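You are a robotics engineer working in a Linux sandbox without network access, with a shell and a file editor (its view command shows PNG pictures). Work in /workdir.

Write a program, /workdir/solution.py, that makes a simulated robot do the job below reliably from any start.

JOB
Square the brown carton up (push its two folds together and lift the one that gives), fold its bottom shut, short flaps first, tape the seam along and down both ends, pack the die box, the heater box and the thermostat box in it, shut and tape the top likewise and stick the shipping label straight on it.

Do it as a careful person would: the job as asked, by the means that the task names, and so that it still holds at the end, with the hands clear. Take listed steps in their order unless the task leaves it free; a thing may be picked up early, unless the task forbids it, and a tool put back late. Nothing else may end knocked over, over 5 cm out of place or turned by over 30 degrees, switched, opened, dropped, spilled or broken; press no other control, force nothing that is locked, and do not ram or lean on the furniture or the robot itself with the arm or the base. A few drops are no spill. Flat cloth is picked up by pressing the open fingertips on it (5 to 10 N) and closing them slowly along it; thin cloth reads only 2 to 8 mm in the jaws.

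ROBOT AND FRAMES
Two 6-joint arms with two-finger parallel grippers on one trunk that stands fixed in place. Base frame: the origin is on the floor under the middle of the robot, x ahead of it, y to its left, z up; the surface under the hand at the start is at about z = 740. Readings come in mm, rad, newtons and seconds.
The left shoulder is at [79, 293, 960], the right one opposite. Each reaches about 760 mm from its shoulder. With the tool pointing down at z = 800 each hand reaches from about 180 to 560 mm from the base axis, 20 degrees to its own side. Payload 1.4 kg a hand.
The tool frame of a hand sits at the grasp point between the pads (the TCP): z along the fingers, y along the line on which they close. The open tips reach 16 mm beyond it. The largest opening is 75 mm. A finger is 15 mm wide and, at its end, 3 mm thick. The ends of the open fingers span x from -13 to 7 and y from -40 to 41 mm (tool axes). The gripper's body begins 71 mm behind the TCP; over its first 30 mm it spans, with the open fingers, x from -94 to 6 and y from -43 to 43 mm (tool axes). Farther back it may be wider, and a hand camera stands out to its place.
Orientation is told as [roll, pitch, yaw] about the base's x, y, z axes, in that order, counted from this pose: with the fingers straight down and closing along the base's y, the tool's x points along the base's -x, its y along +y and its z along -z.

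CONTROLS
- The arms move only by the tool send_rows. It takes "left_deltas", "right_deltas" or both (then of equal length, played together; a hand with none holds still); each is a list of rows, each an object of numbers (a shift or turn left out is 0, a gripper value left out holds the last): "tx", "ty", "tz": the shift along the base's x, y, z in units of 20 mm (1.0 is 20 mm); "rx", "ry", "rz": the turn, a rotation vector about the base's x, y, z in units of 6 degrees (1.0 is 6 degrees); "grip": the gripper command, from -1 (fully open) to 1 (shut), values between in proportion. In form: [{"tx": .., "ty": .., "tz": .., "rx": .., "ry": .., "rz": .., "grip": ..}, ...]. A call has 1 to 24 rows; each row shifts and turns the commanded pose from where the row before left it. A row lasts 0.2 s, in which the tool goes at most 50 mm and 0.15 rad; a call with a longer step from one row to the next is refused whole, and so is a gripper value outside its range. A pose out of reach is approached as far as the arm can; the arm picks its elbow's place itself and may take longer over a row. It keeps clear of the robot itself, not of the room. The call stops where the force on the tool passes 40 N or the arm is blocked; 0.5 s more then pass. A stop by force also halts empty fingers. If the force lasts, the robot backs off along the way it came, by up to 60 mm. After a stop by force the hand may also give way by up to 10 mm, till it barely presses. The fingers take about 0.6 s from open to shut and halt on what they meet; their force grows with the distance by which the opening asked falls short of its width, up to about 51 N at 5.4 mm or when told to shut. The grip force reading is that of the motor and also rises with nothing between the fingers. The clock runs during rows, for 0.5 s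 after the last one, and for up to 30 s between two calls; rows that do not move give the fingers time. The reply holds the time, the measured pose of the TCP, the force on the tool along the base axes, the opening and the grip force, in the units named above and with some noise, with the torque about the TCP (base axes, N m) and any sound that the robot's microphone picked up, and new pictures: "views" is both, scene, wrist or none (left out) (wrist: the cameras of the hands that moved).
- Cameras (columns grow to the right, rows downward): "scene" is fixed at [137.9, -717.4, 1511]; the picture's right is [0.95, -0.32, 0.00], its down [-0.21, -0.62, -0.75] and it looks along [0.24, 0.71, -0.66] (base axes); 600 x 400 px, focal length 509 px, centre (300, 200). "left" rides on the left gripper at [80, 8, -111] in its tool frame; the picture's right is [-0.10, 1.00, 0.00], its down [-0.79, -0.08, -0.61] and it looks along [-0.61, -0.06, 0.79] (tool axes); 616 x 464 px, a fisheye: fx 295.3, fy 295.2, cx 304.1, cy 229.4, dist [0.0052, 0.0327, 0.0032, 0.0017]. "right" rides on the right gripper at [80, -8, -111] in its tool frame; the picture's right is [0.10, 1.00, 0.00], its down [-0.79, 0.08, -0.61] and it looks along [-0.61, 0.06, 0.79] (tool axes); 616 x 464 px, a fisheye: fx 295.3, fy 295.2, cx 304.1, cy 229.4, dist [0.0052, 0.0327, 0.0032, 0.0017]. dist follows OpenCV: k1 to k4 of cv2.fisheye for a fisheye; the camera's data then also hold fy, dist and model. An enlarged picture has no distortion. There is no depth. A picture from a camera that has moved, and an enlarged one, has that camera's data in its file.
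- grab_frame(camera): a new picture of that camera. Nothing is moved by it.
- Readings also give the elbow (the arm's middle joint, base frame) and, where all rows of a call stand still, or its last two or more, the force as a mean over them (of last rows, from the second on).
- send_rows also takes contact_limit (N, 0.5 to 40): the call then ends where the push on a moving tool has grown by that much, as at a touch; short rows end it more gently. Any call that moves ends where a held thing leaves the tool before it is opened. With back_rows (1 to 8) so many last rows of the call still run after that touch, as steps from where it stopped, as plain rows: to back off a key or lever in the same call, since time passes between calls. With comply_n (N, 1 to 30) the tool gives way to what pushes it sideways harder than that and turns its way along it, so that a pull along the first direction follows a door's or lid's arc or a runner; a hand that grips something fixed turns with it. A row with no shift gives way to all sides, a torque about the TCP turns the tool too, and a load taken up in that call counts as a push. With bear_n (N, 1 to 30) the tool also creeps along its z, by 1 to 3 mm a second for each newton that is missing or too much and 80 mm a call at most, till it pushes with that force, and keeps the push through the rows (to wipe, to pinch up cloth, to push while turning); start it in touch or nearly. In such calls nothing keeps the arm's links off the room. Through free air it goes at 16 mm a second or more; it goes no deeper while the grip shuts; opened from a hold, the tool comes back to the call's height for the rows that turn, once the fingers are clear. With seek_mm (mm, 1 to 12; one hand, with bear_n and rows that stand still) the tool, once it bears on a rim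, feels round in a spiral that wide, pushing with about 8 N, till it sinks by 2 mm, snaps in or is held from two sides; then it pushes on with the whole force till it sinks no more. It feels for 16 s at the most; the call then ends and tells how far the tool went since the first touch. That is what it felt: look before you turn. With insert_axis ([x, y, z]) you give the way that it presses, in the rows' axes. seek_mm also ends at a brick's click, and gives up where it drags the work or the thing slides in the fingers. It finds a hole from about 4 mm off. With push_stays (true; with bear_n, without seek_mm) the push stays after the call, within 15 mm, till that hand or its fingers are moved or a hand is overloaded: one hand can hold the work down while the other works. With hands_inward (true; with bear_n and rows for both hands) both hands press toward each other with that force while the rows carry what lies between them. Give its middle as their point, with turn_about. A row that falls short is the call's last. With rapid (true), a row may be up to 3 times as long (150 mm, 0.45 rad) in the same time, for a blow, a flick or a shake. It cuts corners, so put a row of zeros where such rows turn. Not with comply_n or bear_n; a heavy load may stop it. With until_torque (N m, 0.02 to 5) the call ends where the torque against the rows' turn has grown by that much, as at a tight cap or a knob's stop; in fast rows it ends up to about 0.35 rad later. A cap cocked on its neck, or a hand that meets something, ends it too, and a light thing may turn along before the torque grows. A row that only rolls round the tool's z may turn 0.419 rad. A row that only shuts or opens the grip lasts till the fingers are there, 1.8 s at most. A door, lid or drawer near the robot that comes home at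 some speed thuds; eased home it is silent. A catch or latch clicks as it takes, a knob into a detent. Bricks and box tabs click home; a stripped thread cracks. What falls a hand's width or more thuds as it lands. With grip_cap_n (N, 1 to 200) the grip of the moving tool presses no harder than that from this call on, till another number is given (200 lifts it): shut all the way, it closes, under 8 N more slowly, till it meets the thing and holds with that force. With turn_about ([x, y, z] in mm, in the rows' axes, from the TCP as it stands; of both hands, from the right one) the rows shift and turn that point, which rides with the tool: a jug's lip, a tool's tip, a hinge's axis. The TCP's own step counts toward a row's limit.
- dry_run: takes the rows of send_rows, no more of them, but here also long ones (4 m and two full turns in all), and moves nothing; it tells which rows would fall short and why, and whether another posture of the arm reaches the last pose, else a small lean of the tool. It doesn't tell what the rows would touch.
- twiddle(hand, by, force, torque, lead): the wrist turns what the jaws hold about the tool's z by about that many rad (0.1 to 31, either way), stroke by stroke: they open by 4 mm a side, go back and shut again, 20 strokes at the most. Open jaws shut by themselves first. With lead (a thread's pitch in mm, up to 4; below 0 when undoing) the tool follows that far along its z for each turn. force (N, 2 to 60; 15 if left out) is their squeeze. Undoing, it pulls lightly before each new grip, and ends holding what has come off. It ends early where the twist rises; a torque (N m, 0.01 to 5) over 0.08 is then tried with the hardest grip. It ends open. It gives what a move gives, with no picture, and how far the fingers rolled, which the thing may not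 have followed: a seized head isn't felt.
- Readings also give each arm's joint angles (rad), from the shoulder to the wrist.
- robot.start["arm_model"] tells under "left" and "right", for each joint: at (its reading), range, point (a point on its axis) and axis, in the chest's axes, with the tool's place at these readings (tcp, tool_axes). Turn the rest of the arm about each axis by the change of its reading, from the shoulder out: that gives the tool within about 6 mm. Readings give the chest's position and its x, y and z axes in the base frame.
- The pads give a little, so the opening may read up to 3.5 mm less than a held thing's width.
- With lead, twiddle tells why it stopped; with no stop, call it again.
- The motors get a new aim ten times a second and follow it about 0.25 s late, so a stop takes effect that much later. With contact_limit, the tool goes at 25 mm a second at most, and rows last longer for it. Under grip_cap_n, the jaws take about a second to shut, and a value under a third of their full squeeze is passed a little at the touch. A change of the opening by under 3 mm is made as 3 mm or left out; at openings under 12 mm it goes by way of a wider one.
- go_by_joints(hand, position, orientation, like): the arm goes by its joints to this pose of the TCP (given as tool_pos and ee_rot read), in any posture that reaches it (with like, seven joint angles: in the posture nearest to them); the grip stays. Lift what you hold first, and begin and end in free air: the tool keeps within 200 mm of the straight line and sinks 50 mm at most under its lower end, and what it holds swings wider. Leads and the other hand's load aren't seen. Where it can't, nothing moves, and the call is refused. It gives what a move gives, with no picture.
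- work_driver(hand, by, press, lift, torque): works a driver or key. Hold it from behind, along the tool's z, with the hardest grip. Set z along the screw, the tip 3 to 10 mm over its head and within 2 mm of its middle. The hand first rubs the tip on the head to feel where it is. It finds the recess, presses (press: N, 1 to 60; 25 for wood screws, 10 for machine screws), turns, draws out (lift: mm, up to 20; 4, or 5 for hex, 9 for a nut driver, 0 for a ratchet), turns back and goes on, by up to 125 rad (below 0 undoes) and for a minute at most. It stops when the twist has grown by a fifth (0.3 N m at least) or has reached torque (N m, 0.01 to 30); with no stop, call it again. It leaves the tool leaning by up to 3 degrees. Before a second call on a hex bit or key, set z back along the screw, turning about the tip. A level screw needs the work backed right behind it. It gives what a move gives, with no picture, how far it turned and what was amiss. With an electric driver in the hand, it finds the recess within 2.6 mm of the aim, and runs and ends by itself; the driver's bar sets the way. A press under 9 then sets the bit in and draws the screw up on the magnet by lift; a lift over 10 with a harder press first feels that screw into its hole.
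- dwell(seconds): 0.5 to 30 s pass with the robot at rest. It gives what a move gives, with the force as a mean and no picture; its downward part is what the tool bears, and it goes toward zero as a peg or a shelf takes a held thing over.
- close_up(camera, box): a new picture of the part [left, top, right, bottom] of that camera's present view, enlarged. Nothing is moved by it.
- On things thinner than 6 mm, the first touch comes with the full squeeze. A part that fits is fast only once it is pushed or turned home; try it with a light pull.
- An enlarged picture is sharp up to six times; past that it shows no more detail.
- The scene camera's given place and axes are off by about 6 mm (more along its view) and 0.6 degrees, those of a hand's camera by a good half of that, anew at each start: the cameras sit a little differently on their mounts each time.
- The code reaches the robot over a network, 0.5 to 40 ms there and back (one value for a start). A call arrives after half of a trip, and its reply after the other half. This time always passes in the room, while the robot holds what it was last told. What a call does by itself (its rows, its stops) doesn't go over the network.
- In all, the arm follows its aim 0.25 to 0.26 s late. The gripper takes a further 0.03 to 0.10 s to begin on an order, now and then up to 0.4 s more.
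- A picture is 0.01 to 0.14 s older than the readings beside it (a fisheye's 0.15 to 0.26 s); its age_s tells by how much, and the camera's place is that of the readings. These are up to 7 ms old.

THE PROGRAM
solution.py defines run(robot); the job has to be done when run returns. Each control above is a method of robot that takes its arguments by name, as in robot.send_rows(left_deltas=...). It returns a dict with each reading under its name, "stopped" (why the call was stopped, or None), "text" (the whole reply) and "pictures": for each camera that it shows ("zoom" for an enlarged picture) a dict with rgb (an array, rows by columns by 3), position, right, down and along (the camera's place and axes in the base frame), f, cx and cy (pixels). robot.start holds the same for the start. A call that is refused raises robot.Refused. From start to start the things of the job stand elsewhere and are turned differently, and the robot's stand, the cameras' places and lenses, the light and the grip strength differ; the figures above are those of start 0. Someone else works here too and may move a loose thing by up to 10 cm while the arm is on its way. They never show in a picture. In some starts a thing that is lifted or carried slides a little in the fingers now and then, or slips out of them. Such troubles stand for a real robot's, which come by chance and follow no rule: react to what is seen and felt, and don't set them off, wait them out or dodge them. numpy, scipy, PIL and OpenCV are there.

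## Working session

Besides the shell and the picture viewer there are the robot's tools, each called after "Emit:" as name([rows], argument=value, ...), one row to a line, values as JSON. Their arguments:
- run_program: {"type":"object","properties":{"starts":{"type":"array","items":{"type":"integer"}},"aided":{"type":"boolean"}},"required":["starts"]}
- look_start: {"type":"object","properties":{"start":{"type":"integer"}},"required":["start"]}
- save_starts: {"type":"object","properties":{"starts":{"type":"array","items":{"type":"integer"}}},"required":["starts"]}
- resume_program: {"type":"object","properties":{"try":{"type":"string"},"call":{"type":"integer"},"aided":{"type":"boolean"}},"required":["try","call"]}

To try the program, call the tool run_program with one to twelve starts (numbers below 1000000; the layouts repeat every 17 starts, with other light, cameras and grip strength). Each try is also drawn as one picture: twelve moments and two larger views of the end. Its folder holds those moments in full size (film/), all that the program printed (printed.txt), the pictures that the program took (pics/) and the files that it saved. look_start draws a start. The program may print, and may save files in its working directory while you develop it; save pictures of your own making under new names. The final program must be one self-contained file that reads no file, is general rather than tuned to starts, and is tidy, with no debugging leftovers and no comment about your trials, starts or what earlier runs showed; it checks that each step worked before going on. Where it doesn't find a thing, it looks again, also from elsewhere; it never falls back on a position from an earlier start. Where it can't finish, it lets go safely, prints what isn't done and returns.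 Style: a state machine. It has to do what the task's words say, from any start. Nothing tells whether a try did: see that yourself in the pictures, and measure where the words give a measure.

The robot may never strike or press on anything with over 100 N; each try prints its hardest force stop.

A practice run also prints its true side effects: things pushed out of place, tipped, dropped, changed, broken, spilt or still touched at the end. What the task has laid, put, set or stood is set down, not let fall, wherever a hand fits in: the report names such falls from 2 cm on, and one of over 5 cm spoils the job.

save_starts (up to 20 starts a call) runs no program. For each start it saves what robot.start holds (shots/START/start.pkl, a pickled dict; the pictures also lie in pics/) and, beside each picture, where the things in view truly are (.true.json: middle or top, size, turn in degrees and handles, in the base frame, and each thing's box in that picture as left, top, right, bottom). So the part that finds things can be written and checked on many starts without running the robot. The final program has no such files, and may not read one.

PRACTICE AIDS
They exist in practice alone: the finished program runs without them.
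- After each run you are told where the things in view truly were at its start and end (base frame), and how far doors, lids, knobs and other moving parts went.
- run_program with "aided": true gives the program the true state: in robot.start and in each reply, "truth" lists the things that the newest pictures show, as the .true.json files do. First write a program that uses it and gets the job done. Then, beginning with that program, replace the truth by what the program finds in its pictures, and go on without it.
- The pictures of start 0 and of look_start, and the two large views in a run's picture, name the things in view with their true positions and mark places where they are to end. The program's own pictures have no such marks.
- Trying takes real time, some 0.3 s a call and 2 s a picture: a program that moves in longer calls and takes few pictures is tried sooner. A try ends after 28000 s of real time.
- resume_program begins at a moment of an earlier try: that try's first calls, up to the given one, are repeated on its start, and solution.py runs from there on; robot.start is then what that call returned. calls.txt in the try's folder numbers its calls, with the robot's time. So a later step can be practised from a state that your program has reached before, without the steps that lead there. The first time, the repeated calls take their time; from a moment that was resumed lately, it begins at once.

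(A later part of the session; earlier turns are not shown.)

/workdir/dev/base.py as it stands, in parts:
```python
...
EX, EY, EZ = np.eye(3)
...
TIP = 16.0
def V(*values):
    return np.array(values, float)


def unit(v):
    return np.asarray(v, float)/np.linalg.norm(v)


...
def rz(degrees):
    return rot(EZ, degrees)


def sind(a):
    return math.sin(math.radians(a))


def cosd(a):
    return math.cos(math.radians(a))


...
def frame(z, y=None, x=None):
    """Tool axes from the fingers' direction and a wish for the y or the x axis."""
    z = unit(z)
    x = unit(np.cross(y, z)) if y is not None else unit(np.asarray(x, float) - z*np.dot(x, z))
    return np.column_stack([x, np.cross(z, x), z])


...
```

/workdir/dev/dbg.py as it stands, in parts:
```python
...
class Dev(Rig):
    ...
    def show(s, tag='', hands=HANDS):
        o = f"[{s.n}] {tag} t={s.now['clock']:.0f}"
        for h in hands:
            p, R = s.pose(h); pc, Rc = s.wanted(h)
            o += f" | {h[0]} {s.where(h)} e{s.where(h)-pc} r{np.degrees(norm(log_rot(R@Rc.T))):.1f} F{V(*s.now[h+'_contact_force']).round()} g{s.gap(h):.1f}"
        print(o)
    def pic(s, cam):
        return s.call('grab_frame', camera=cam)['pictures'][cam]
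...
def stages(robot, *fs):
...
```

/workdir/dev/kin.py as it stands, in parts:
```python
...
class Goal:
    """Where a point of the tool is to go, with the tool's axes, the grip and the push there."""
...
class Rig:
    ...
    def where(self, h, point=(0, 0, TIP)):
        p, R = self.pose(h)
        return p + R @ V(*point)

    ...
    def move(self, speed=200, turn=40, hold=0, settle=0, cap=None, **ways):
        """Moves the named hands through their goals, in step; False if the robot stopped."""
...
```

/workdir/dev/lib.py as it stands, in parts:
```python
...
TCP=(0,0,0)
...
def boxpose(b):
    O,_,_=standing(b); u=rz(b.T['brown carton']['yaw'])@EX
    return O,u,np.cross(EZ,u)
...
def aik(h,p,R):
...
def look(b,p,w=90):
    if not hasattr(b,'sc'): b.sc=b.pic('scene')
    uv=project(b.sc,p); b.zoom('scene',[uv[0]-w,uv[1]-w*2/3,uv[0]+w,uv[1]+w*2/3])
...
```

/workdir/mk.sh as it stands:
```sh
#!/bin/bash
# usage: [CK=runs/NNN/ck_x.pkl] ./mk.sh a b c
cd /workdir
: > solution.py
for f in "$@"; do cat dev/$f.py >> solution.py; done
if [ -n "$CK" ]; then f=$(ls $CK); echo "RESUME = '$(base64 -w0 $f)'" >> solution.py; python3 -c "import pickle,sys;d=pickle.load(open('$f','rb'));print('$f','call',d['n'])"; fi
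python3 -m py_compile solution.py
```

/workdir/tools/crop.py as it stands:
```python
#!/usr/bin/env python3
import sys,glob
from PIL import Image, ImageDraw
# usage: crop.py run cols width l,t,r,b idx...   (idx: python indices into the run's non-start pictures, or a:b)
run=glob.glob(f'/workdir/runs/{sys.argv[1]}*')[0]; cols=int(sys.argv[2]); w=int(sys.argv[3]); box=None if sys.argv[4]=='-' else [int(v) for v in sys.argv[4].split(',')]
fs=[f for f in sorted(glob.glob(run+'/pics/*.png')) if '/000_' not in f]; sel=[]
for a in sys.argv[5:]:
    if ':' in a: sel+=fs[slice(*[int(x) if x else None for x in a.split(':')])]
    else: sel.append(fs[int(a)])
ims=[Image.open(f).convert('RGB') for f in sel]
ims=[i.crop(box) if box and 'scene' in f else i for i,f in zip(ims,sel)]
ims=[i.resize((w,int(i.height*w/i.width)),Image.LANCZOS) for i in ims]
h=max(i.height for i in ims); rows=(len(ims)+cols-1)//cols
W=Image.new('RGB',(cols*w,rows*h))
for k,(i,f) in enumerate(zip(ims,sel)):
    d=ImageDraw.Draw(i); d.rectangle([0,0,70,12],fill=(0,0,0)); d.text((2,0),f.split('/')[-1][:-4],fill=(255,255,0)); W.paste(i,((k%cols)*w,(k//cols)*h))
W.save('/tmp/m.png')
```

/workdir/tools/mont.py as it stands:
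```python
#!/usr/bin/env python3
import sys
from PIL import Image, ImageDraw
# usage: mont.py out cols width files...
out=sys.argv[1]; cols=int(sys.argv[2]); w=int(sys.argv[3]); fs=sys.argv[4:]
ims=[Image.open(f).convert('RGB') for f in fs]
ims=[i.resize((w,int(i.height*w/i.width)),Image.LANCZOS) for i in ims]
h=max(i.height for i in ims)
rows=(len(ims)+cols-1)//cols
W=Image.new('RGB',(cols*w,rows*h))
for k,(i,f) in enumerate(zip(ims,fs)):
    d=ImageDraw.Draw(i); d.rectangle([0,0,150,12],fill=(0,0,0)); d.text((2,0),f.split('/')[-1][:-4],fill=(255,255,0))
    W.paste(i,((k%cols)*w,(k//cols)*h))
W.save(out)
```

Emit:
resume_program(try="053_start7", call=431, aided=true)

```text
start 7: the program ran to its end; ended at 625 s after 70 calls; force stops 0; side effects: none; picture: runs/054_start7/film.png
truly, at the start (base frame, mm): brown carton middle [395.0, -84.0, 742.0], turned -103.0 degrees; die box middle [309.0, 111.0, 760.0], turned -2.0 degrees; brown carton inside top [351.0, -74.0, 813.0], turned -103.0 degrees; heater box middle [246.0, 216.0, 758.0], turned -96.0 degrees; thermostat box middle [367.0, 236.0, 759.0], turned -125.0 degrees; shipping label middle [493.0, 194.0, 815.0], turned -114.0 degrees; label feeder middle [517.0, 184.0, 777.0], turned -114.0 degrees; brown carton left bottom flap middle [321.0, -36.0, 748.0], turned to 0.0 degrees (shut 90.0, open 0.0); brown carton front bottom flap middle [310.0, -65.0, 742.0], turned to 0.0 degrees (shut 90.0, open 0.0); brown carton left wall middle [401.0, -55.0, 748.0], turned to 2.0 degrees (shut 90.0, open 0.0); brown carton back bottom flap middle [280.0, -201.0, 751.0], turned to 0.0 degrees (shut 90.0, open 0.0); brown carton back wall middle [364.0, -220.0, 751.0], turned to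 178.0 degrees (shut 90.0, open 0.0); brown carton left top flap middle [482.0, -73.0, 748.0], turned to 0.0 degrees (shut 90.0, open 0.0); brown carton front top flap middle [479.0, -103.0, 742.0], turned to 0.0 degrees (shut 90.0, open 0.0); brown carton back top flap middle [448.0, -239.0, 751.0], turned to 0.0 degrees (shut 90.0, open 0.0); leaflet middle [675.0, -159.0, 873.0], turned -77.0 degrees
truly, at the end (base frame, mm): brown carton middle [326.0, -66.0, 792.0], turned 44.0 degrees; die box middle [426.0, -103.0, 767.0], turned -139.0 degrees; heater box middle [345.0, -138.0, 791.0], turned 40.0 degrees; thermostat box middle [362.0, -184.0, 766.0], turned -139.0 degrees; shipping label middle [493.0, 194.0, 815.0], turned -114.0 degrees; brown carton front top flap middle [325.0, -66.0, 879.0], turned to -0.4 degrees (shut 90.0, open 0.0); brown carton left top flap middle [304.0, -186.0, 875.0], turned to -0.4 degrees (shut 90.0, open 0.0); brown carton right top flap middle [452.0, -44.0, 875.0], turned to -1.5 degrees (shut 90.0, open 0.0); red tape gun middle [392.0, -495.0, 769.0], turned 62.0 degrees; brown carton back top flap middle [431.0, -165.0, 879.0], turned to -1.4 degrees (shut 90.0, open 0.0); label feeder middle [517.0, 184.0, 777.0], turned -114.0 degrees; brown carton right wall middle [451.0, -45.0, 792.0], turned to 87.2 degrees (shut 90.0, open 0.0); brown carton left wall middle [305.0, -186.0, 792.0], turned to 87.2 degrees (shut 90.0, open 0.0); brown carton back wall middle [430.0, -165.0, 792.0], turned to 92.8 degrees (shut 90.0, open 0.0); brown carton right bottom flap middle [426.0, -70.0, 745.0], turned to 89.7 degrees (shut 90.0, open 0.0); brown carton front bottom flap middle [350.0, -92.0, 742.0], turned to 90.0 degrees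 (shut 90.0, open 0.0)
truly, parts that move: brown carton left bottom flap turns from 90 (shut) to 0 (open) degrees: 0 at the start, 0 to 89.9 on the way, 89.7 at the end; brown carton front bottom flap turns from 90 (shut) to 0 (open) degrees: 0 at the start, 0 to 90.2 on the way, 90 at the end; brown carton left wall turns from 90 (shut) to 0 (open) degrees: 2 at the start, 2 to 87.2 on the way, 87.2 at the end; brown carton back bottom flap turns from 90 (shut) to 0 (open) degrees: 0 at the start, 0 to 90.2 on the way, 90 at the end; brown carton back wall turns from 90 (shut) to 0 (open) degrees: 178 at the start, 92.8 to 178 on the way, 92.8 at the end; brown carton left top flap turns from 90 (shut) to 0 (open) degrees: 0 at the start, -0.4 to 5.4 on the way, -0.4 at the end; brown carton front top flap turns from 90 (shut) to 0 (open) degrees: 0 at the start, -0.4 to 0.9 on the way, -0.4 at the end; brown carton back top flap turns from 90 (shut) to 0 (open) degrees: 0 at the start, -2.6 to 4.2 on the way, -1.4 at the end
.1] e[ 2.5 -7.  -0.2] r1.3 F[-3.  4. -3.] g51.7
[447]  C[315.0, -56.0, 792.0] yaw43.0 tilt90 kb=90 kt=1 kw=93 fb=90 ft=1 lb=90 lt=-0 rb=90 rt=1 rw=87
[448] TEXT ['the left forearm leant on something, up to 4 N']
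[448] down t=552 | l [ 421.2 -104.6  787.4] e[ 2.4 -3.1 10. ] r1.2 F[-2.  4.  0.] g51.5
[419.0, -103.0, 784.0] 10
[450] TEXT ['the left forearm leant on something, up to 5 N']
placed [40.5 35.7 19. ] 0
[453]  C[318.0, -70.0, 792.0] yaw46.0 tilt90 kb=90 kt=2 kw=93 fb=90 ft=-0 lt=-0 lw=87 rb=90 rt=1 rw=87
thermostat box [62.0, 46.0, 38.0] -125.0
[461] at t=569 | l [365.3 231.1 761.8] e[1.8 0.  2.7] r0.3 F[0. 0. 3.] g74.8
[462] grip 0.0 t=571 | l [365.9 231.1 758.5] e[ 2.3  0.  -0.6] r0.5 F[-0. -0.  0.] g48.0
[463] lift t=572 | l [367.9 231.7 820.1] e[4.4 0.6 1. ] r0.6 F[-1.  0. -2.] g45.1
[  2.9 -44.   -8.6  13.3  -5.3  -5.4]
[371.0, 234.0, 820.0] 0
[27, 19, 27, 17]
[467] over t=578 | l [ 350.6 -144.1  957.6] e[-1.   0.5 -1.1] r0.5 F[-3.  3. -1.] g45.1
[469] in t=580 | l [ 364.2 -156.2  827.1] e[ 6.3 -5.5  0.7] r0.8 F[-4.  3.  0.] g45.1
[470]  C[318.0, -70.0, 792.0] yaw46.0 tilt90 kb=90 kt=2 kw=93 fb=90 ft=-0 lb=90 lt=-0 lw=87 rb=90 rt=1
[471] down t=583 | l [ 355.1 -194.8  780.9] e[ 2.3 -4.6  5.5] r0.5 F[-2.  2.  2.] g45.1
[359.0, -190.0, 779.0] 8
placed [-62.3  44.2  18. ] 0
[476]  C[329.0, -79.0, 792.0] yaw44.0 tilt90 kb=90 kt=-1 kw=93 fb=90 ft=-0 lb=90 lt=-0 lw=87 rt=-1 rw=87
heater box [115.0, 46.0, 36.0] -96.0
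[482] at t=598 | l [249.9 217.9 754.8] e[ 3.2 -4.  -2.3] r0.7 F[ 0. -1.  2.] g75.0
[483] grip 4.4 t=600 | l [244.9 224.3 758.4] e[-1.7  2.3  1.2] r0.7 F[ 0. -0.  0.] g46.0
[484] lift t=601 | l [251.9 215.6 819. ] e[ 5.3 -6.4  1.9] r1.7 F[-0. -0. -3.] g45.3
[-21.2 -41.9 -34.8  73.3 -20.3 -44.6]
[251.0, 208.0, 819.0] 2
[29, 8, 21, 23]
[491] over t=613 | l [ 363.3 -157.8  960.4] e[ 2.2 -2.1  3.4] r0.7 F[-1.  1. -3.] g45.3
[493] in t=616 | l [ 354.3 -149.2  824.7] e[ 0.9 -1.4  0.5] r0.4 F[-4.  4. -2.] g45.3
[494]  C[329.0, -79.0, 792.0] yaw44.0 tilt90 kb=90 kt=-1 kw=93 fb=90 ft=-0 lb=90 lt=-0 lw=87 rb=90 rt=-2
[495] down t=618 | l [ 332.2 -153.1  788.4] e[ -2.3 -13.4  15.2] r3.3 F[-2.  2.  4.] g45.3
[341.0, -144.0, 790.0] 27
[497] TEXT ["left hand out of reach, approached as far as the arm can: row 1 (row 1: the arm can't take that pose from this posture; short by 0.0 mm and 0.052 rad)"]
placed [-33.2 -18.9  43. ] 29
[500]  C[326.0, -66.0, 792.0] yaw44.0 tilt90 kb=90 kt=-1 kw=93 fb=90 ft=-0 lb=90 lt=-0 lw=87 rt=-2 rw=87
== CK packed call 501
```

```bash
cd /workdir; head -16 runs/054_start7/printed.txt | cut -c1-200; ls runs/054_start7/pics/*left.png; python3 tools/mont.py /tmp/m.png 4 400 $(ls runs/054_start7/pics/*left.png | tail -12)
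```

```text
die box [110.0, 52.0, 40.0] -2.0
[437] at t=535 | l [305.5 108.  763.1] e[ 2.5 -3.2  1.9] r1.0 F[-1.  1.  2.] g75.0
[438] grip 14.4 t=537 | l [306.  111.7 761.7] e[3.  0.4 0.5] r0.7 F[ 1. -1.  2.] g51.7
[439] lift t=538 | l [311.8 110.5 811.8] e[ 8.8 -0.7 -9.4] r1.9 F[ 0.  0. -4.] g51.7
[ -5.3 -53.7 -16.5  41.4 -20.6 -23.7]
[315.0, 111.0, 809.0] 1
[28, 5, 19, 9]
[441] IK MISS 11
[444] over t=547 | l [393.7 -85.8 961. ] e[-0.6  1.2 -0. ] r0.3 F[-2.  4. -5.] g51.7
[446] in t=549 | l [401.1 -98.5 828.1] e[ 2.5 -7.  -0.2] r1.3 F[-3.  4. -3.] g51.7
[447]  C[315.0, -56.0, 792.0] yaw43.0 tilt90 kb=90 kt=1 kw=93 fb=90 ft=1 lb=90 lt=-0 rb=90 rt=1 rw=87
[448] TEXT ['the left forearm leant on something, up to 4 N']
[448] down t=552 | l [ 421.2 -104.6  787.4] e[ 2.4 -3.1 10. ] r1.2 F[-2.  4.  0.] g51.5
[419.0, -103.0, 784.0] 10
[450] TEXT ['the left forearm leant on something, up to 5 N']
placed [40.5 35.7 19. ] 0
runs/054_start7/pics/506_left.png
runs/054_start7/pics/511_left.png
runs/054_start7/pics/515_left.png
runs/054_start7/pics/518_left.png
runs/054_start7/pics/530_left.png
runs/054_start7/pics/534_left.png
runs/054_start7/pics/538_left.png
runs/054_start7/pics/541_left.png
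runs/054_start7/pics/551_left.png
runs/054_start7/pics/558_left.png
runs/054_start7/pics/562_left.png
runs/054_start7/pics/565_left.png
```

View /tmp/m.png

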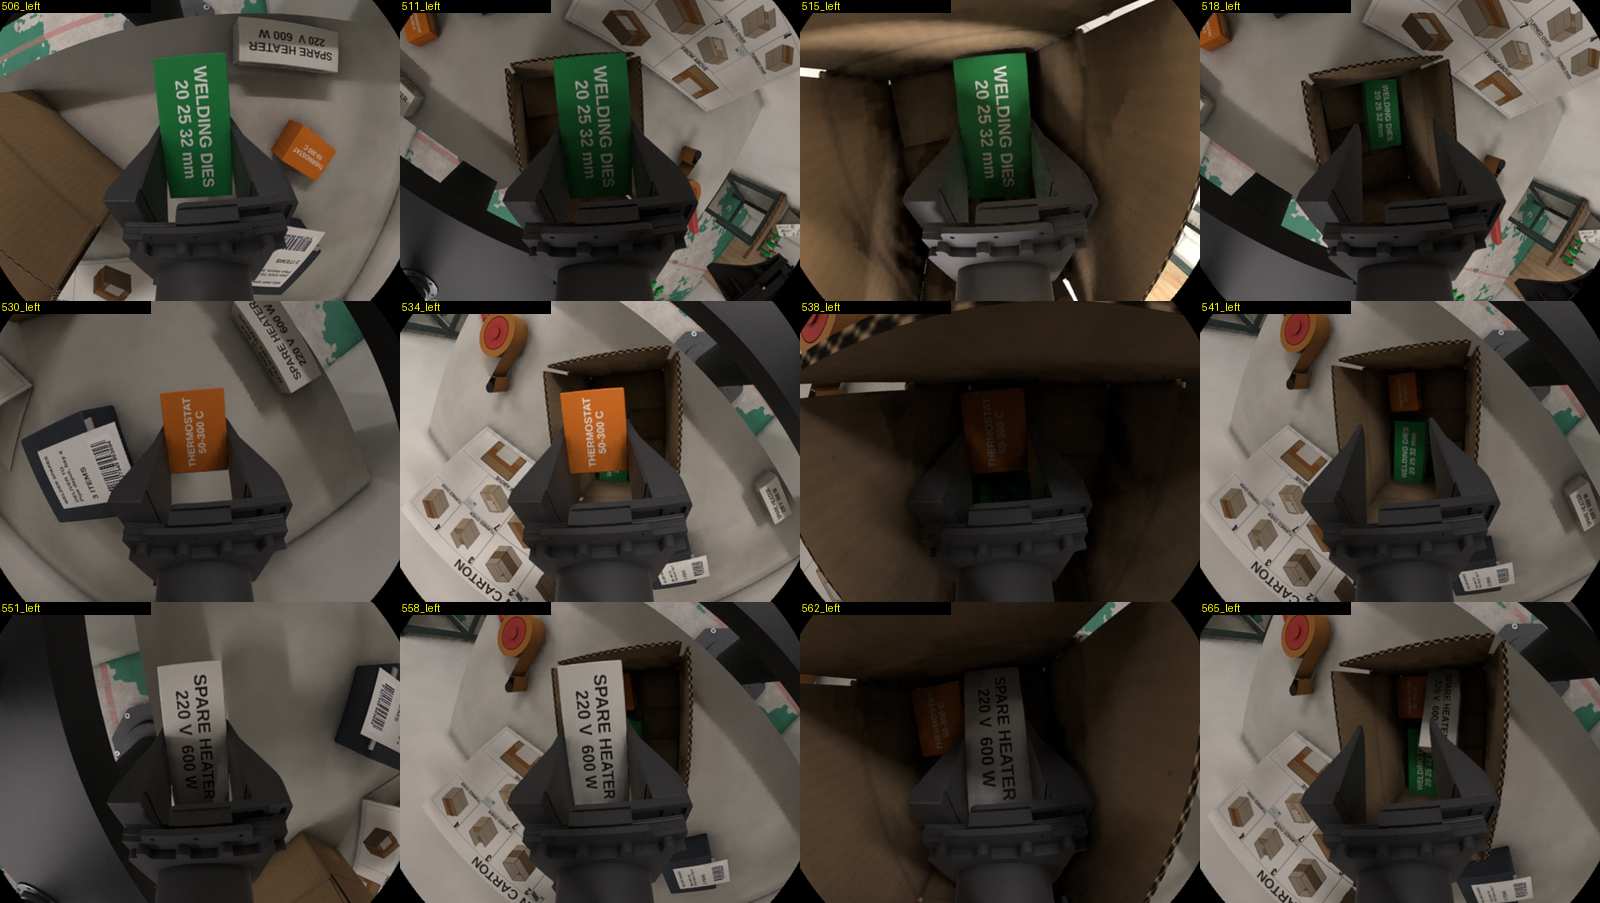

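```bash
cd /workdir
cat > dev/e31.py <<'EOF'
def gundown(b,S): pass
def gripv(gap): return 1-2*gap/75
def lstate(b,tag):
    print(f'[{b.n}]',tag,[{k:v for k,v in t.items() if k not in('name','box')} for t in b.newest if t['name']=='shipping label'])
def jaw(d,e,s): return frame(cosd(e)*d-sind(e)*EZ,x=s*np.cross(EZ,d))
def peeled(b,S):
    b.pic('scene'); t=b.T['shipping label']; c=V(*t['centre']); d=rz(t['yaw'])@EY; P=c-(57-15)*d
    for s in (1,-1): print([(e,round(aik('left',P-TIP*jaw(d,e,s)[:,2],jaw(d,e,s))[1])) for e in range(10,70,5)])
    s=1; e=next(e for e in range(10,70,5) if aik('left',P-30*d-TIP*jaw(d,e,s)[:,2],jaw(d,e,s))[1]>8); R=jaw(d,e,s); S['s']=s; S['e']=e
    b.move(left=Goal(q=aik('left',P-70*d+90*EZ,R)[0],grip=gripv(26)),turn=50); b.move(left=Goal(P-35*d,R),settle=2); b.show('before',['left']); b.pic('left')
    b.move(left=Goal(P),speed=50,settle=2); b.show('at',['left']); b.pic('left'); look(b,c,60)
    b.move(left=Goal(grip=1,push=0*EZ),hold=4); b.show('grip',['left']); b.pic('left'); look(b,c,60); lstate(b,'')
    for k in (1,2,3):
        b.move(left=Goal(P+25*k*EZ),speed=40); b.show('up',['left']); b.pic('left'); look(b,c+15*k*EZ,70); lstate(b,'')
    b.move(left=Goal(P+160*EZ),speed=80); b.show('up',['left']); b.pic('left'); look(b,c+140*EZ,70); lstate(b,'')
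def run(robot): stages(robot,gundown,peeled)
EOF
CK=runs/051*/ck_gundown.pkl ./mk.sh base kin cam dbg lib e31
```

```text
runs/051_start7/ck_gundown.pkl call 357
```

Emit:
resume_program(try="051_start7", call=357, aided=true)

```text
start 7: the program ran to its end; ended at 424 s after 26 calls; force stops 0; side effects: sc label is still touched; picture: runs/055_start7/film.png
truly, at the start (base frame, mm): brown carton middle [395.0, -84.0, 742.0], turned -103.0 degrees; die box middle [309.0, 111.0, 760.0], turned -2.0 degrees; brown carton inside top [351.0, -74.0, 813.0], turned -103.0 degrees; heater box middle [246.0, 216.0, 758.0], turned -96.0 degrees; thermostat box middle [367.0, 236.0, 759.0], turned -125.0 degrees; shipping label middle [493.0, 194.0, 815.0], turned -114.0 degrees; label feeder middle [517.0, 184.0, 777.0], turned -114.0 degrees; brown carton left bottom flap middle [321.0, -36.0, 748.0], turned to 0.0 degrees (shut 90.0, open 0.0); brown carton front bottom flap middle [310.0, -65.0, 742.0], turned to 0.0 degrees (shut 90.0, open 0.0); brown carton left wall middle [401.0, -55.0, 748.0], turned to 2.0 degrees (shut 90.0, open 0.0); brown carton back bottom flap middle [280.0, -201.0, 751.0], turned to 0.0 degrees (shut 90.0, open 0.0); brown carton back wall middle [364.0, -220.0, 751.0], turned to 178.0 degrees (shut 90.0, open 0.0); brown carton left top flap middle [482.0, -73.0, 748.0], turned to 0.0 degrees (shut 90.0, open 0.0); brown carton front top flap middle [479.0, -103.0, 742.0], turned to 0.0 degrees (shut 90.0, open 0.0); brown carton back top flap middle [448.0, -239.0, 751.0], turned to 0.0 degrees (shut 90.0, open 0.0); leaflet middle [675.0, -159.0, 873.0], turned -77.0 degrees
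truly, at the end (base frame, mm): brown carton middle [371.0, -175.0, 861.0], turned -25.0 degrees; die box middle [309.0, 111.0, 760.0], turned -2.0 degrees; brown carton inside top [402.0, -110.0, 906.0], turned -25.0 degrees; heater box middle [246.0, 216.0, 758.0], turned -96.0 degrees; thermostat box middle [367.0, 236.0, 759.0], turned -125.0 degrees; shipping label middle [469.0, 202.0, 949.0], turned -114.0 degrees; brown carton front bottom flap middle [386.0, -143.0, 912.0], turned to 90.3 degrees (shut 90.0, open 0.0); brown carton right bottom flap middle [465.0, -139.0, 908.0], turned to 90.0 degrees (shut 90.0, open 0.0); label feeder middle [517.0, 184.0, 777.0], turned -114.0 degrees; brown carton right wall middle [497.0, -155.0, 861.0], turned to 87.2 degrees (shut 90.0, open 0.0); brown carton back bottom flap middle [423.0, -81.0, 912.0], turned to 90.3 degrees (shut 90.0, open 0.0); brown carton left bottom flap middle [344.0, -85.0, 908.0], turned to 90.0 degrees (shut 90.0, open 0.0); brown carton front top flap middle [371.0, -174.0, 775.0], turned to 1.3 degrees (shut 90.0, open 0.0); red tape gun middle [392.0, -495.0, 769.0], turned 62.0 degrees; brown carton right top flap middle [497.0, -156.0, 779.0], turned to 0.0 degrees (shut 90.0, open 0.0); brown carton back wall middle [439.0, -48.0, 861.0], turned to 92.8 degrees (shut 90.0, open 0.0)
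truly, parts that move: brown carton left bottom flap turns from 90 (shut) to 0 (open) degrees: 0 at the start, 0 to 90 on the way, 90 at the end; brown carton front bottom flap turns from 90 (shut) to 0 (open) degrees: 0 at the start, 0 to 90.3 on the way, 90.3 at the end; brown carton left wall turns from 90 (shut) to 0 (open) degrees: 2 at the start, 2 to 87.2 on the way, 87.2 at the end; brown carton back bottom flap turns from 90 (shut) to 0 (open) degrees: 0 at the start, 0 to 90.3 on the way, 90.3 at the end; brown carton back wall turns from 90 (shut) to 0 (open) degrees: 178 at the start, 92.8 to 178 on the way, 92.8 at the end; brown carton left top flap turns from 90 (shut) to 0 (open) degrees: 0 at the start, 0 to 0 on the way, 0 at the end; brown carton front top flap turns from 90 (shut) to 0 (open) degrees: 0 at the start, 0 to 1.6 on the way, 1.3 at the end; brown carton back top flap turns from 90 (shut) to 0 (open) degrees: 0 at the start, 0 to 0.6 on the way, 0.6 at the end
[(10, -30), (15, -18), (20, -5), (25, 8), (30, 17), (35, 19), (40, 23), (45, 23), (50, 22), (55, 22), (60, 22), (65, 22)]
[(10, -19), (15, -7), (20, 5), (25, 18), (30, 24), (35, 26), (40, 30), (45, 34), (50, 38), (55, 43), (60, 47), (65, 47)]
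[363] before t=414 | l [421.8 225.2 813.8] e[-0.8 -0.1 -1.2] r0.3 F[ 1. -1. -1.] g26.0
[365] at t=415 | l [454.8 211.5 814.9] e[ 0.1  0.4 -0.1] r0.9 F[-0.  0.  1.] g26.0
[369] grip t=417 | l [458.3 210.  826.9] e[ 3.7 -1.1 11.9] r2.8 F[-2. -0.  3.] g0.2
[371]  [{'centre': [497.0, 193.0, 825.0], 'size': [76.0, 114.0, 0.0], 'yaw': -114.0, 'tilt': 0, 'foot_top_z': [815.0, 835.0]}]
[372] up t=419 | l [451.3 211.7 844.9] e[-3.3  0.6  4.9] r1.0 F[ 1. -1. -2.] g0.2
[374]  [{'centre': [489.0, 195.0, 833.0], 'size': [76.0, 114.0, 0.0], 'yaw': -114.0, 'tilt': 17, 'foot_top_z': [815.0, 851.0]}]
[375] up t=420 | l [447.9 212.1 865.8] e[-6.7  1.   0.8] r0.5 F[-0. -1. -2.] g0.2
[377]  [{'centre': [481.0, 195.0, 844.0], 'size': [76.0, 114.0, 0.0], 'yaw': -114.0, 'tilt': 30, 'foot_top_z': [815.0, 873.0]}]
[378] up t=422 | l [450.  212.9 892.3] e[-4.6  1.9  2.3] r0.3 F[-1.  0. -3.] g0.2
[380]  [{'centre': [477.0, 200.0, 861.0], 'size': [76.0, 114.0, 0.0], 'yaw': -114.0, 'tilt': 43, 'foot_top_z': [823.0, 899.0]}]
[381] up t=424 | l [442.9 214.7 980.5] e[-11.7   3.6   5.4] r0.2 F[ 0.  1. -3.] g0.2
[383]  [{'centre': [469.0, 202.0, 949.0], 'size': [76.0, 114.0, 0.0], 'yaw': -114.0, 'tilt': 43, 'foot_top_z': [911.0, 987.0]}]
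== CK peeled call 383
```

```bash
cd /workdir; python3 tools/crop.py 055 4 400 - 3:
```

```text
(no output)
```

View /tmp/m.png

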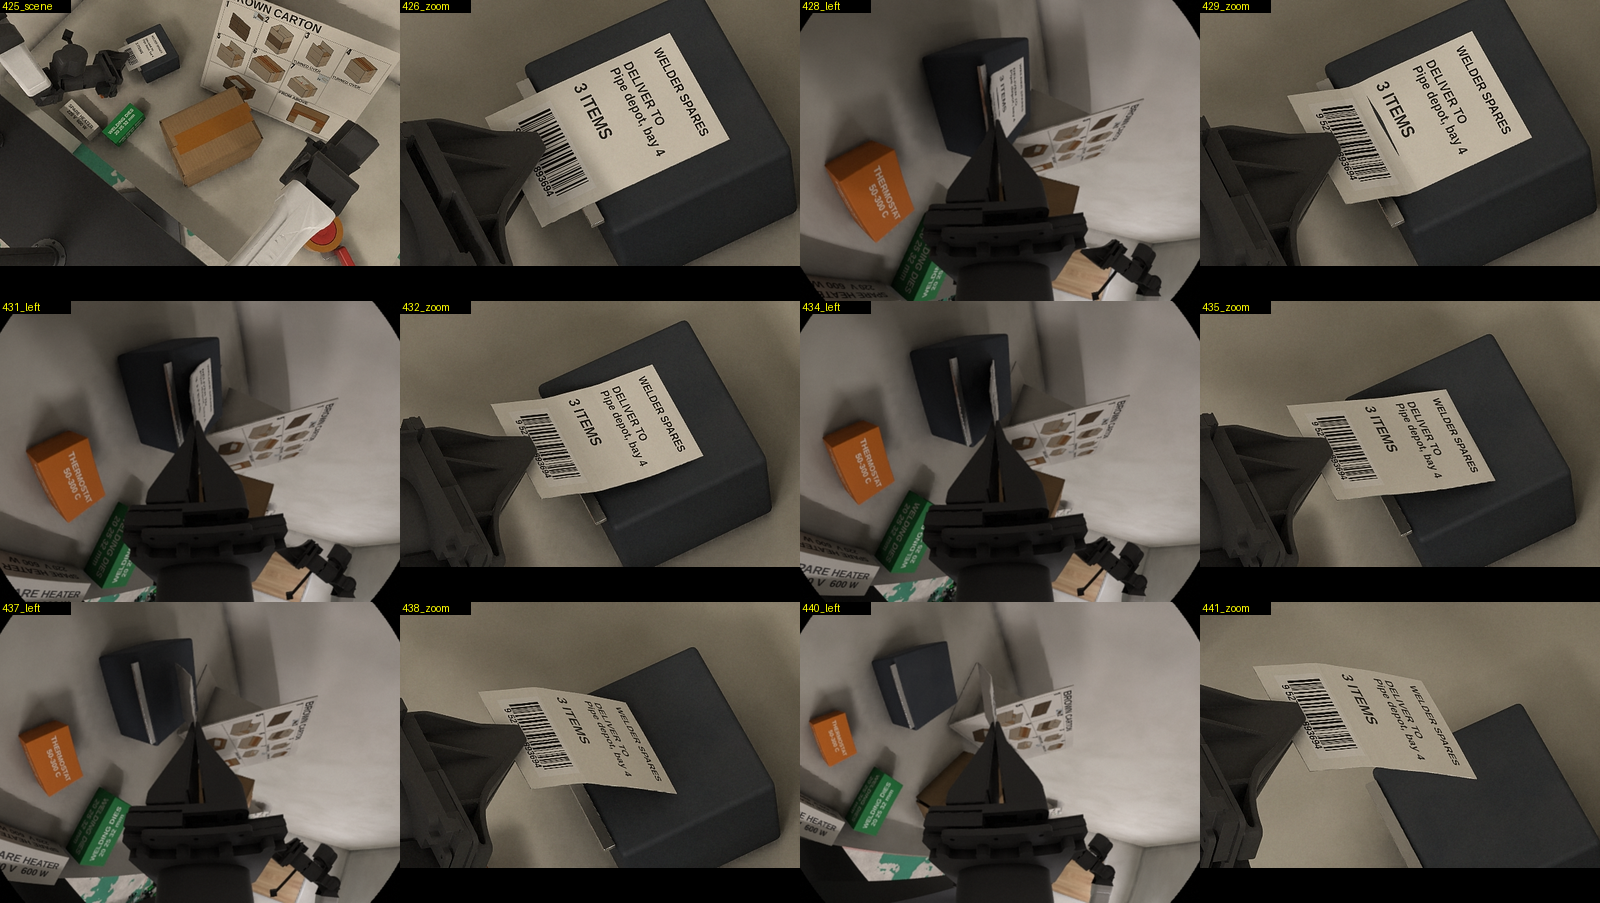

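```bash
cd /workdir
cat > dev/e32.py <<'EOF'
def peeled(b,S): pass
def gripv(gap): return 1-2*gap/75
def lstate(b,tag):
    print(f'[{b.n}]',tag,[{k:v for k,v in t.items() if k not in('name','box')} for t in b.newest if t['name']=='shipping label'])
def jaw(d,e,s): return frame(cosd(e)*d-sind(e)*EZ,x=s*np.cross(EZ,d))
def laid(b,S):
    b.pic('scene'); O,u,v=boxpose(b); T=O+53*EZ; d=u; s=S['s']; R=jaw(d,32,s); print(T)
    P=lambda a:T+57*d-101*(cosd(a)*d-sind(a)*EZ)
    print([round(aik('left',P(a)-TIP*R[:,2],R)[1]) for a in (50,25,3)])
    def see(tag): b.show(tag,['left']); look(b,T,90); lstate(b,tag)
    b.move(left=[Goal(b.where('left')+50*EZ),Goal(P(46)+35*EZ,R)],speed=120,settle=2); see('over'); b.pic('left')
    b.move(left=Goal(P(44)),speed=40); see('touch')
    b.move(left=[Goal(P(a)) for a in (35,25,15)],speed=40); see('15'); b.pic('left')
    b.move(left=Goal(P(3),push=-1*EZ),speed=40); see('3'); b.pic('left')
    b.move(left=Goal(grip=gripv(10),push=0*EZ),hold=4); see('open'); b.pic('left')
    b.move(left=Goal(P(4)-25*d+3*EZ,push=0*EZ),speed=25); see('back'); b.pic('left')
    b.move(left=Goal(P(4)-50*d+30*EZ),speed=40); see('away'); b.pic('left')
def run(robot): stages(robot,peeled,laid)
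EOF
CK=runs/055*/ck_peeled.pkl ./mk.sh base kin cam dbg lib e32
```

```text
runs/055_start7/ck_peeled.pkl call 383
```

Emit:
resume_program(try="055_start7", call=383, aided=true)

```text
start 7: the program ran to its end; ended at 441 s after 23 calls; force stops 0; side effects: sc label is still touched; picture: runs/056_start7/film.png
truly, at the start (base frame, mm): brown carton middle [395.0, -84.0, 742.0], turned -103.0 degrees; die box middle [309.0, 111.0, 760.0], turned -2.0 degrees; brown carton inside top [351.0, -74.0, 813.0], turned -103.0 degrees; heater box middle [246.0, 216.0, 758.0], turned -96.0 degrees; thermostat box middle [367.0, 236.0, 759.0], turned -125.0 degrees; shipping label middle [493.0, 194.0, 815.0], turned -114.0 degrees; label feeder middle [517.0, 184.0, 777.0], turned -114.0 degrees; brown carton left bottom flap middle [321.0, -36.0, 748.0], turned to 0.0 degrees (shut 90.0, open 0.0); brown carton front bottom flap middle [310.0, -65.0, 742.0], turned to 0.0 degrees (shut 90.0, open 0.0); brown carton left wall middle [401.0, -55.0, 748.0], turned to 2.0 degrees (shut 90.0, open 0.0); brown carton back bottom flap middle [280.0, -201.0, 751.0], turned to 0.0 degrees (shut 90.0, open 0.0); brown carton back wall middle [364.0, -220.0, 751.0], turned to 178.0 degrees (shut 90.0, open 0.0); brown carton left top flap middle [482.0, -73.0, 748.0], turned to 0.0 degrees (shut 90.0, open 0.0); brown carton front top flap middle [479.0, -103.0, 742.0], turned to 0.0 degrees (shut 90.0, open 0.0); brown carton back top flap middle [448.0, -239.0, 751.0], turned to 0.0 degrees (shut 90.0, open 0.0); leaflet middle [675.0, -159.0, 873.0], turned -77.0 degrees
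truly, at the end (base frame, mm): brown carton middle [298.0, -144.0, 861.0], turned -31.0 degrees; die box middle [309.0, 111.0, 760.0], turned -2.0 degrees; brown carton inside top [335.0, -82.0, 906.0], turned -31.0 degrees; heater box middle [246.0, 216.0, 758.0], turned -96.0 degrees; thermostat box middle [367.0, 236.0, 759.0], turned -125.0 degrees; shipping label middle [350.0, -90.0, 932.0], turned -120.0 degrees; brown carton left bottom flap middle [280.0, -51.0, 908.0], turned to 90.0 degrees (shut 90.0, open 0.0); brown carton front bottom flap middle [316.0, -113.0, 912.0], turned to 90.3 degrees (shut 90.0, open 0.0); brown carton back bottom flap middle [359.0, -55.0, 912.0], turned to 90.3 degrees (shut 90.0, open 0.0); brown carton left wall middle [250.0, -32.0, 861.0], turned to 87.2 degrees (shut 90.0, open 0.0); brown carton right bottom flap middle [395.0, -117.0, 908.0], turned to 90.0 degrees (shut 90.0, open 0.0); brown carton back wall middle [377.0, -24.0, 861.0], turned to 92.8 degrees (shut 90.0, open 0.0); brown carton right wall middle [425.0, -136.0, 861.0], turned to 87.2 degrees (shut 90.0, open 0.0); brown carton left top flap middle [250.0, -32.0, 779.0], turned to 0.0 degrees (shut 90.0, open 0.0); brown carton front top flap middle [298.0, -143.0, 775.0], turned to 1.2 degrees (shut 90.0, open 0.0); brown carton back top flap middle [377.0, -24.0, 775.0], turned to 0.6 degrees (shut 90.0, open 0.0)
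truly, parts that move: brown carton left bottom flap turns from 90 (shut) to 0 (open) degrees: 0 at the start, 0 to 90 on the way, 90 at the end; brown carton front bottom flap turns from 90 (shut) to 0 (open) degrees: 0 at the start, 0 to 90.3 on the way, 90.3 at the end; brown carton left wall turns from 90 (shut) to 0 (open) degrees: 2 at the start, 2 to 87.2 on the way, 87.2 at the end; brown carton back bottom flap turns from 90 (shut) to 0 (open) degrees: 0 at the start, 0 to 90.3 on the way, 90.3 at the end; brown carton back wall turns from 90 (shut) to 0 (open) degrees: 178 at the start, 92.8 to 178 on the way, 92.8 at the end; brown carton left top flap turns from 90 (shut) to 0 (open) degrees: 0 at the start, 0 to 0 on the way, 0 at the end; brown carton front top flap turns from 90 (shut) to 0 (open) degrees: 0 at the start, 0 to 1.3 on the way, 1.2 at the end; brown carton back top flap turns from 90 (shut) to 0 (open) degrees: 0 at the start, 0 to 0.6 on the way, 0.6 at the end
[ 405.  -111.5  914. ]
[52, 53, 52]
[386] over t=429 | l [ 393.3 -106.7 1022.2] e[ 0.2 -0.8  0.6] r0.3 F[-1.  2. -0.] g0.2
[388] over [{'centre': [421.0, -119.0, 989.0], 'size': [76.0, 114.0, 0.0], 'yaw': -115.0, 'tilt': 44, 'foot_top_z': [950.0, 1027.0]}]
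[390] touch t=431 | l [ 393.  -108.4  988.9] e[ 2.2 -3.5  4.7] r0.8 F[ 0. -0.  1.] g0.2
[391] touch [{'centre': [421.0, -121.0, 956.0], 'size': [76.0, 114.0, 0.0], 'yaw': -115.0, 'tilt': 45, 'foot_top_z': [917.0, 995.0]}]
[392] 15 t=434 | l [369.9 -95.2 938.3] e[ 1.7 -0.9 -1.8] r0.4 F[-0.  2.  1.] g0.2
[393] 15 [{'centre': [408.0, -112.0, 928.0], 'size': [76.0, 114.0, 0.0], 'yaw': -115.0, 'tilt': 11, 'foot_top_z': [914.0, 943.0]}]
[395] 3 t=435 | l [367.7 -96.3 928.6] e[ 2.5 -3.4  9.3] r2.2 F[-1.  1.  5.] g0.2
[396] 3 [{'centre': [407.0, -113.0, 924.0], 'size': [76.0, 114.0, 0.0], 'yaw': -114.0, 'tilt': 1, 'foot_top_z': [914.0, 934.0]}]
[398] open t=437 | l [367.4 -95.9 923.1] e[ 2.2 -3.   3.8] r1.9 F[0. 1. 2.] g9.9
[399] open [{'centre': [406.0, -112.0, 919.0], 'size': [76.0, 114.0, 0.0], 'yaw': -114.0, 'tilt': 0, 'foot_top_z': [914.0, 924.0]}]
[401] back t=439 | l [343.4 -84.8 924.1] e[ 0.7 -2.4  0.1] r0.4 F[ 2. -2.  0.] g10.1
[402] back [{'centre': [382.0, -103.0, 919.0], 'size': [76.0, 114.0, 0.0], 'yaw': -116.0, 'tilt': 0, 'foot_top_z': [914.0, 924.0]}]
[404] away t=441 | l [318.8 -72.2 946.2] e[-1.2 -0.3 -4.8] r1.1 F[ 1. -2. -1.] g10.1
[405] away [{'centre': [350.0, -90.0, 932.0], 'size': [76.0, 114.0, 0.0], 'yaw': -120.0, 'tilt': 0, 'foot_top_z': [914.0, 951.0]}]
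== CK laid call 406
```

```bash
cd /workdir; python3 tools/crop.py 056 4 400 - 2:
```

```text
(no output)
```

View /tmp/m.png

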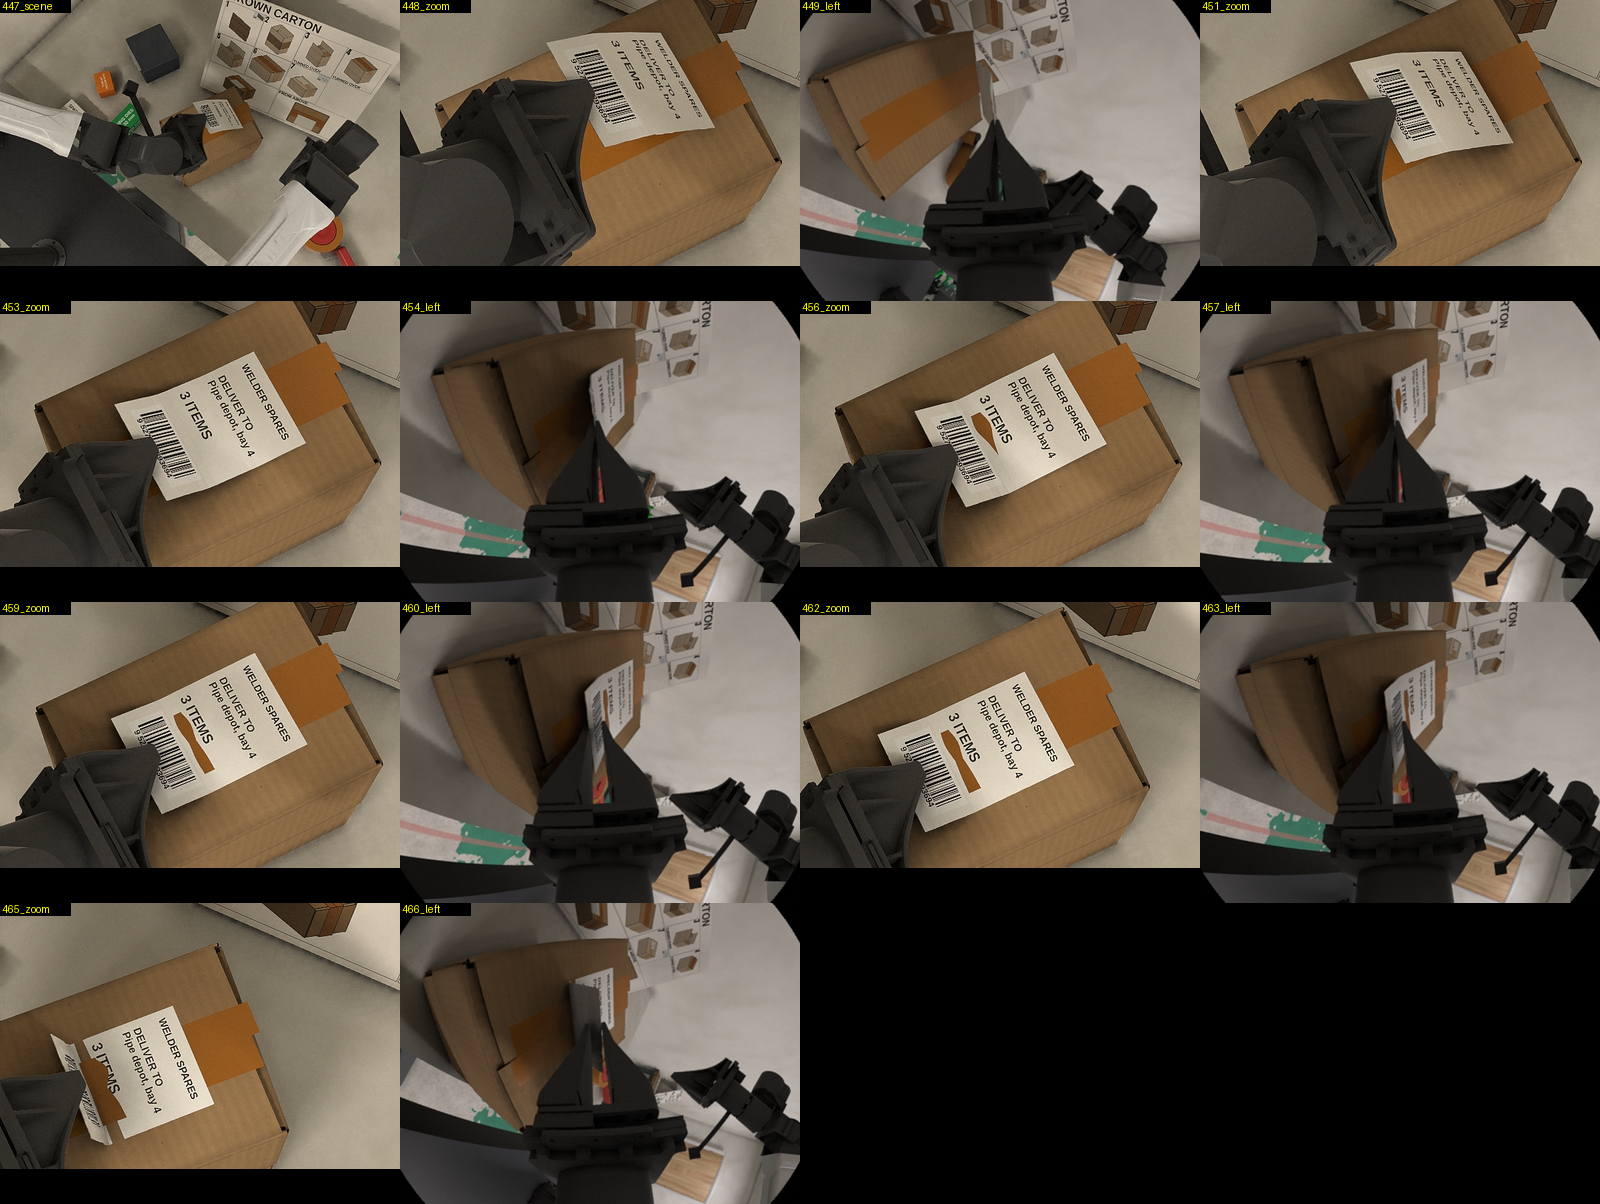

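```bash
cd /workdir
cat > dev/e33.py <<'EOF'
def peeled(b,S): pass
def gripv(gap): return 1-2*gap/75
def lstate(b,tag):
    print(f'[{b.n}]',tag,[{k:v for k,v in t.items() if k not in('name','box','size')} for t in b.newest if t['name']=='shipping label'])
def jaw(d,e,s): return frame(cosd(e)*d-sind(e)*EZ,x=s*np.cross(EZ,d))
def laid(b,S):
    b.pic('scene'); O,u,v=boxpose(b); T=O+53*EZ; d=u; s=S['s']; R=jaw(d,32,s); print(T)
    P=lambda a:T+57*d-101*(cosd(a)*d-sind(a)*EZ)
    def see(tag,pic=True):
        b.show(tag)
        if pic: look(b,T,90); lstate(b,tag)
    b.move(left=[Goal(b.where('left')+50*EZ),Goal(P(46)+35*EZ,R)],speed=120,settle=2)
    b.move(left=[Goal(P(a)) for a in (44,35,25,15,10)],speed=40); see('10')
    Rr=frame(unit(-EZ-0.45*d+0.4*v),y=d)
    Q=T+36*d
    b.move(right=[Goal(Q+120*EZ-60*v,Rr,1),Goal(Q+25*EZ)],settle=3); b.move(right=[Goal(Q,push=-1*EZ),Goal(Q,push=-8*EZ)],speed=40); see('pin')
    b.move(left=Goal(grip=gripv(22),push=0*EZ),hold=3); b.move(left=Goal(P(8)-4*d,push=0*EZ)); see('open'); b.pic('left')
    for k in (12,24,36,50):
        b.move(left=Goal(P(8)-k*d,push=0*EZ),speed=25); see(f'back{k}')
    b.pic('left')
    b.move(left=Goal(P(4)-90*d+50*EZ),speed=60); see('away'); b.pic('left')
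    b.move(right=Goal(Q+20*EZ),speed=60)
    for a in (0,-38):
        b.move(right=[Goal(T+a*d+30*EZ),Goal(T+a*d,push=-1*EZ),Goal(T+a*d,push=-7*EZ)],speed=50,hold=2); b.move(right=Goal(T+a*d+30*EZ))
    b.move(right=Goal(T-150*v+80*EZ)); see('done'); b.pic('left')
def run(robot): stages(robot,peeled,laid)
EOF
CK=runs/055*/ck_peeled.pkl ./mk.sh base kin cam dbg lib e33
```

```text
runs/055_start7/ck_peeled.pkl call 383
```

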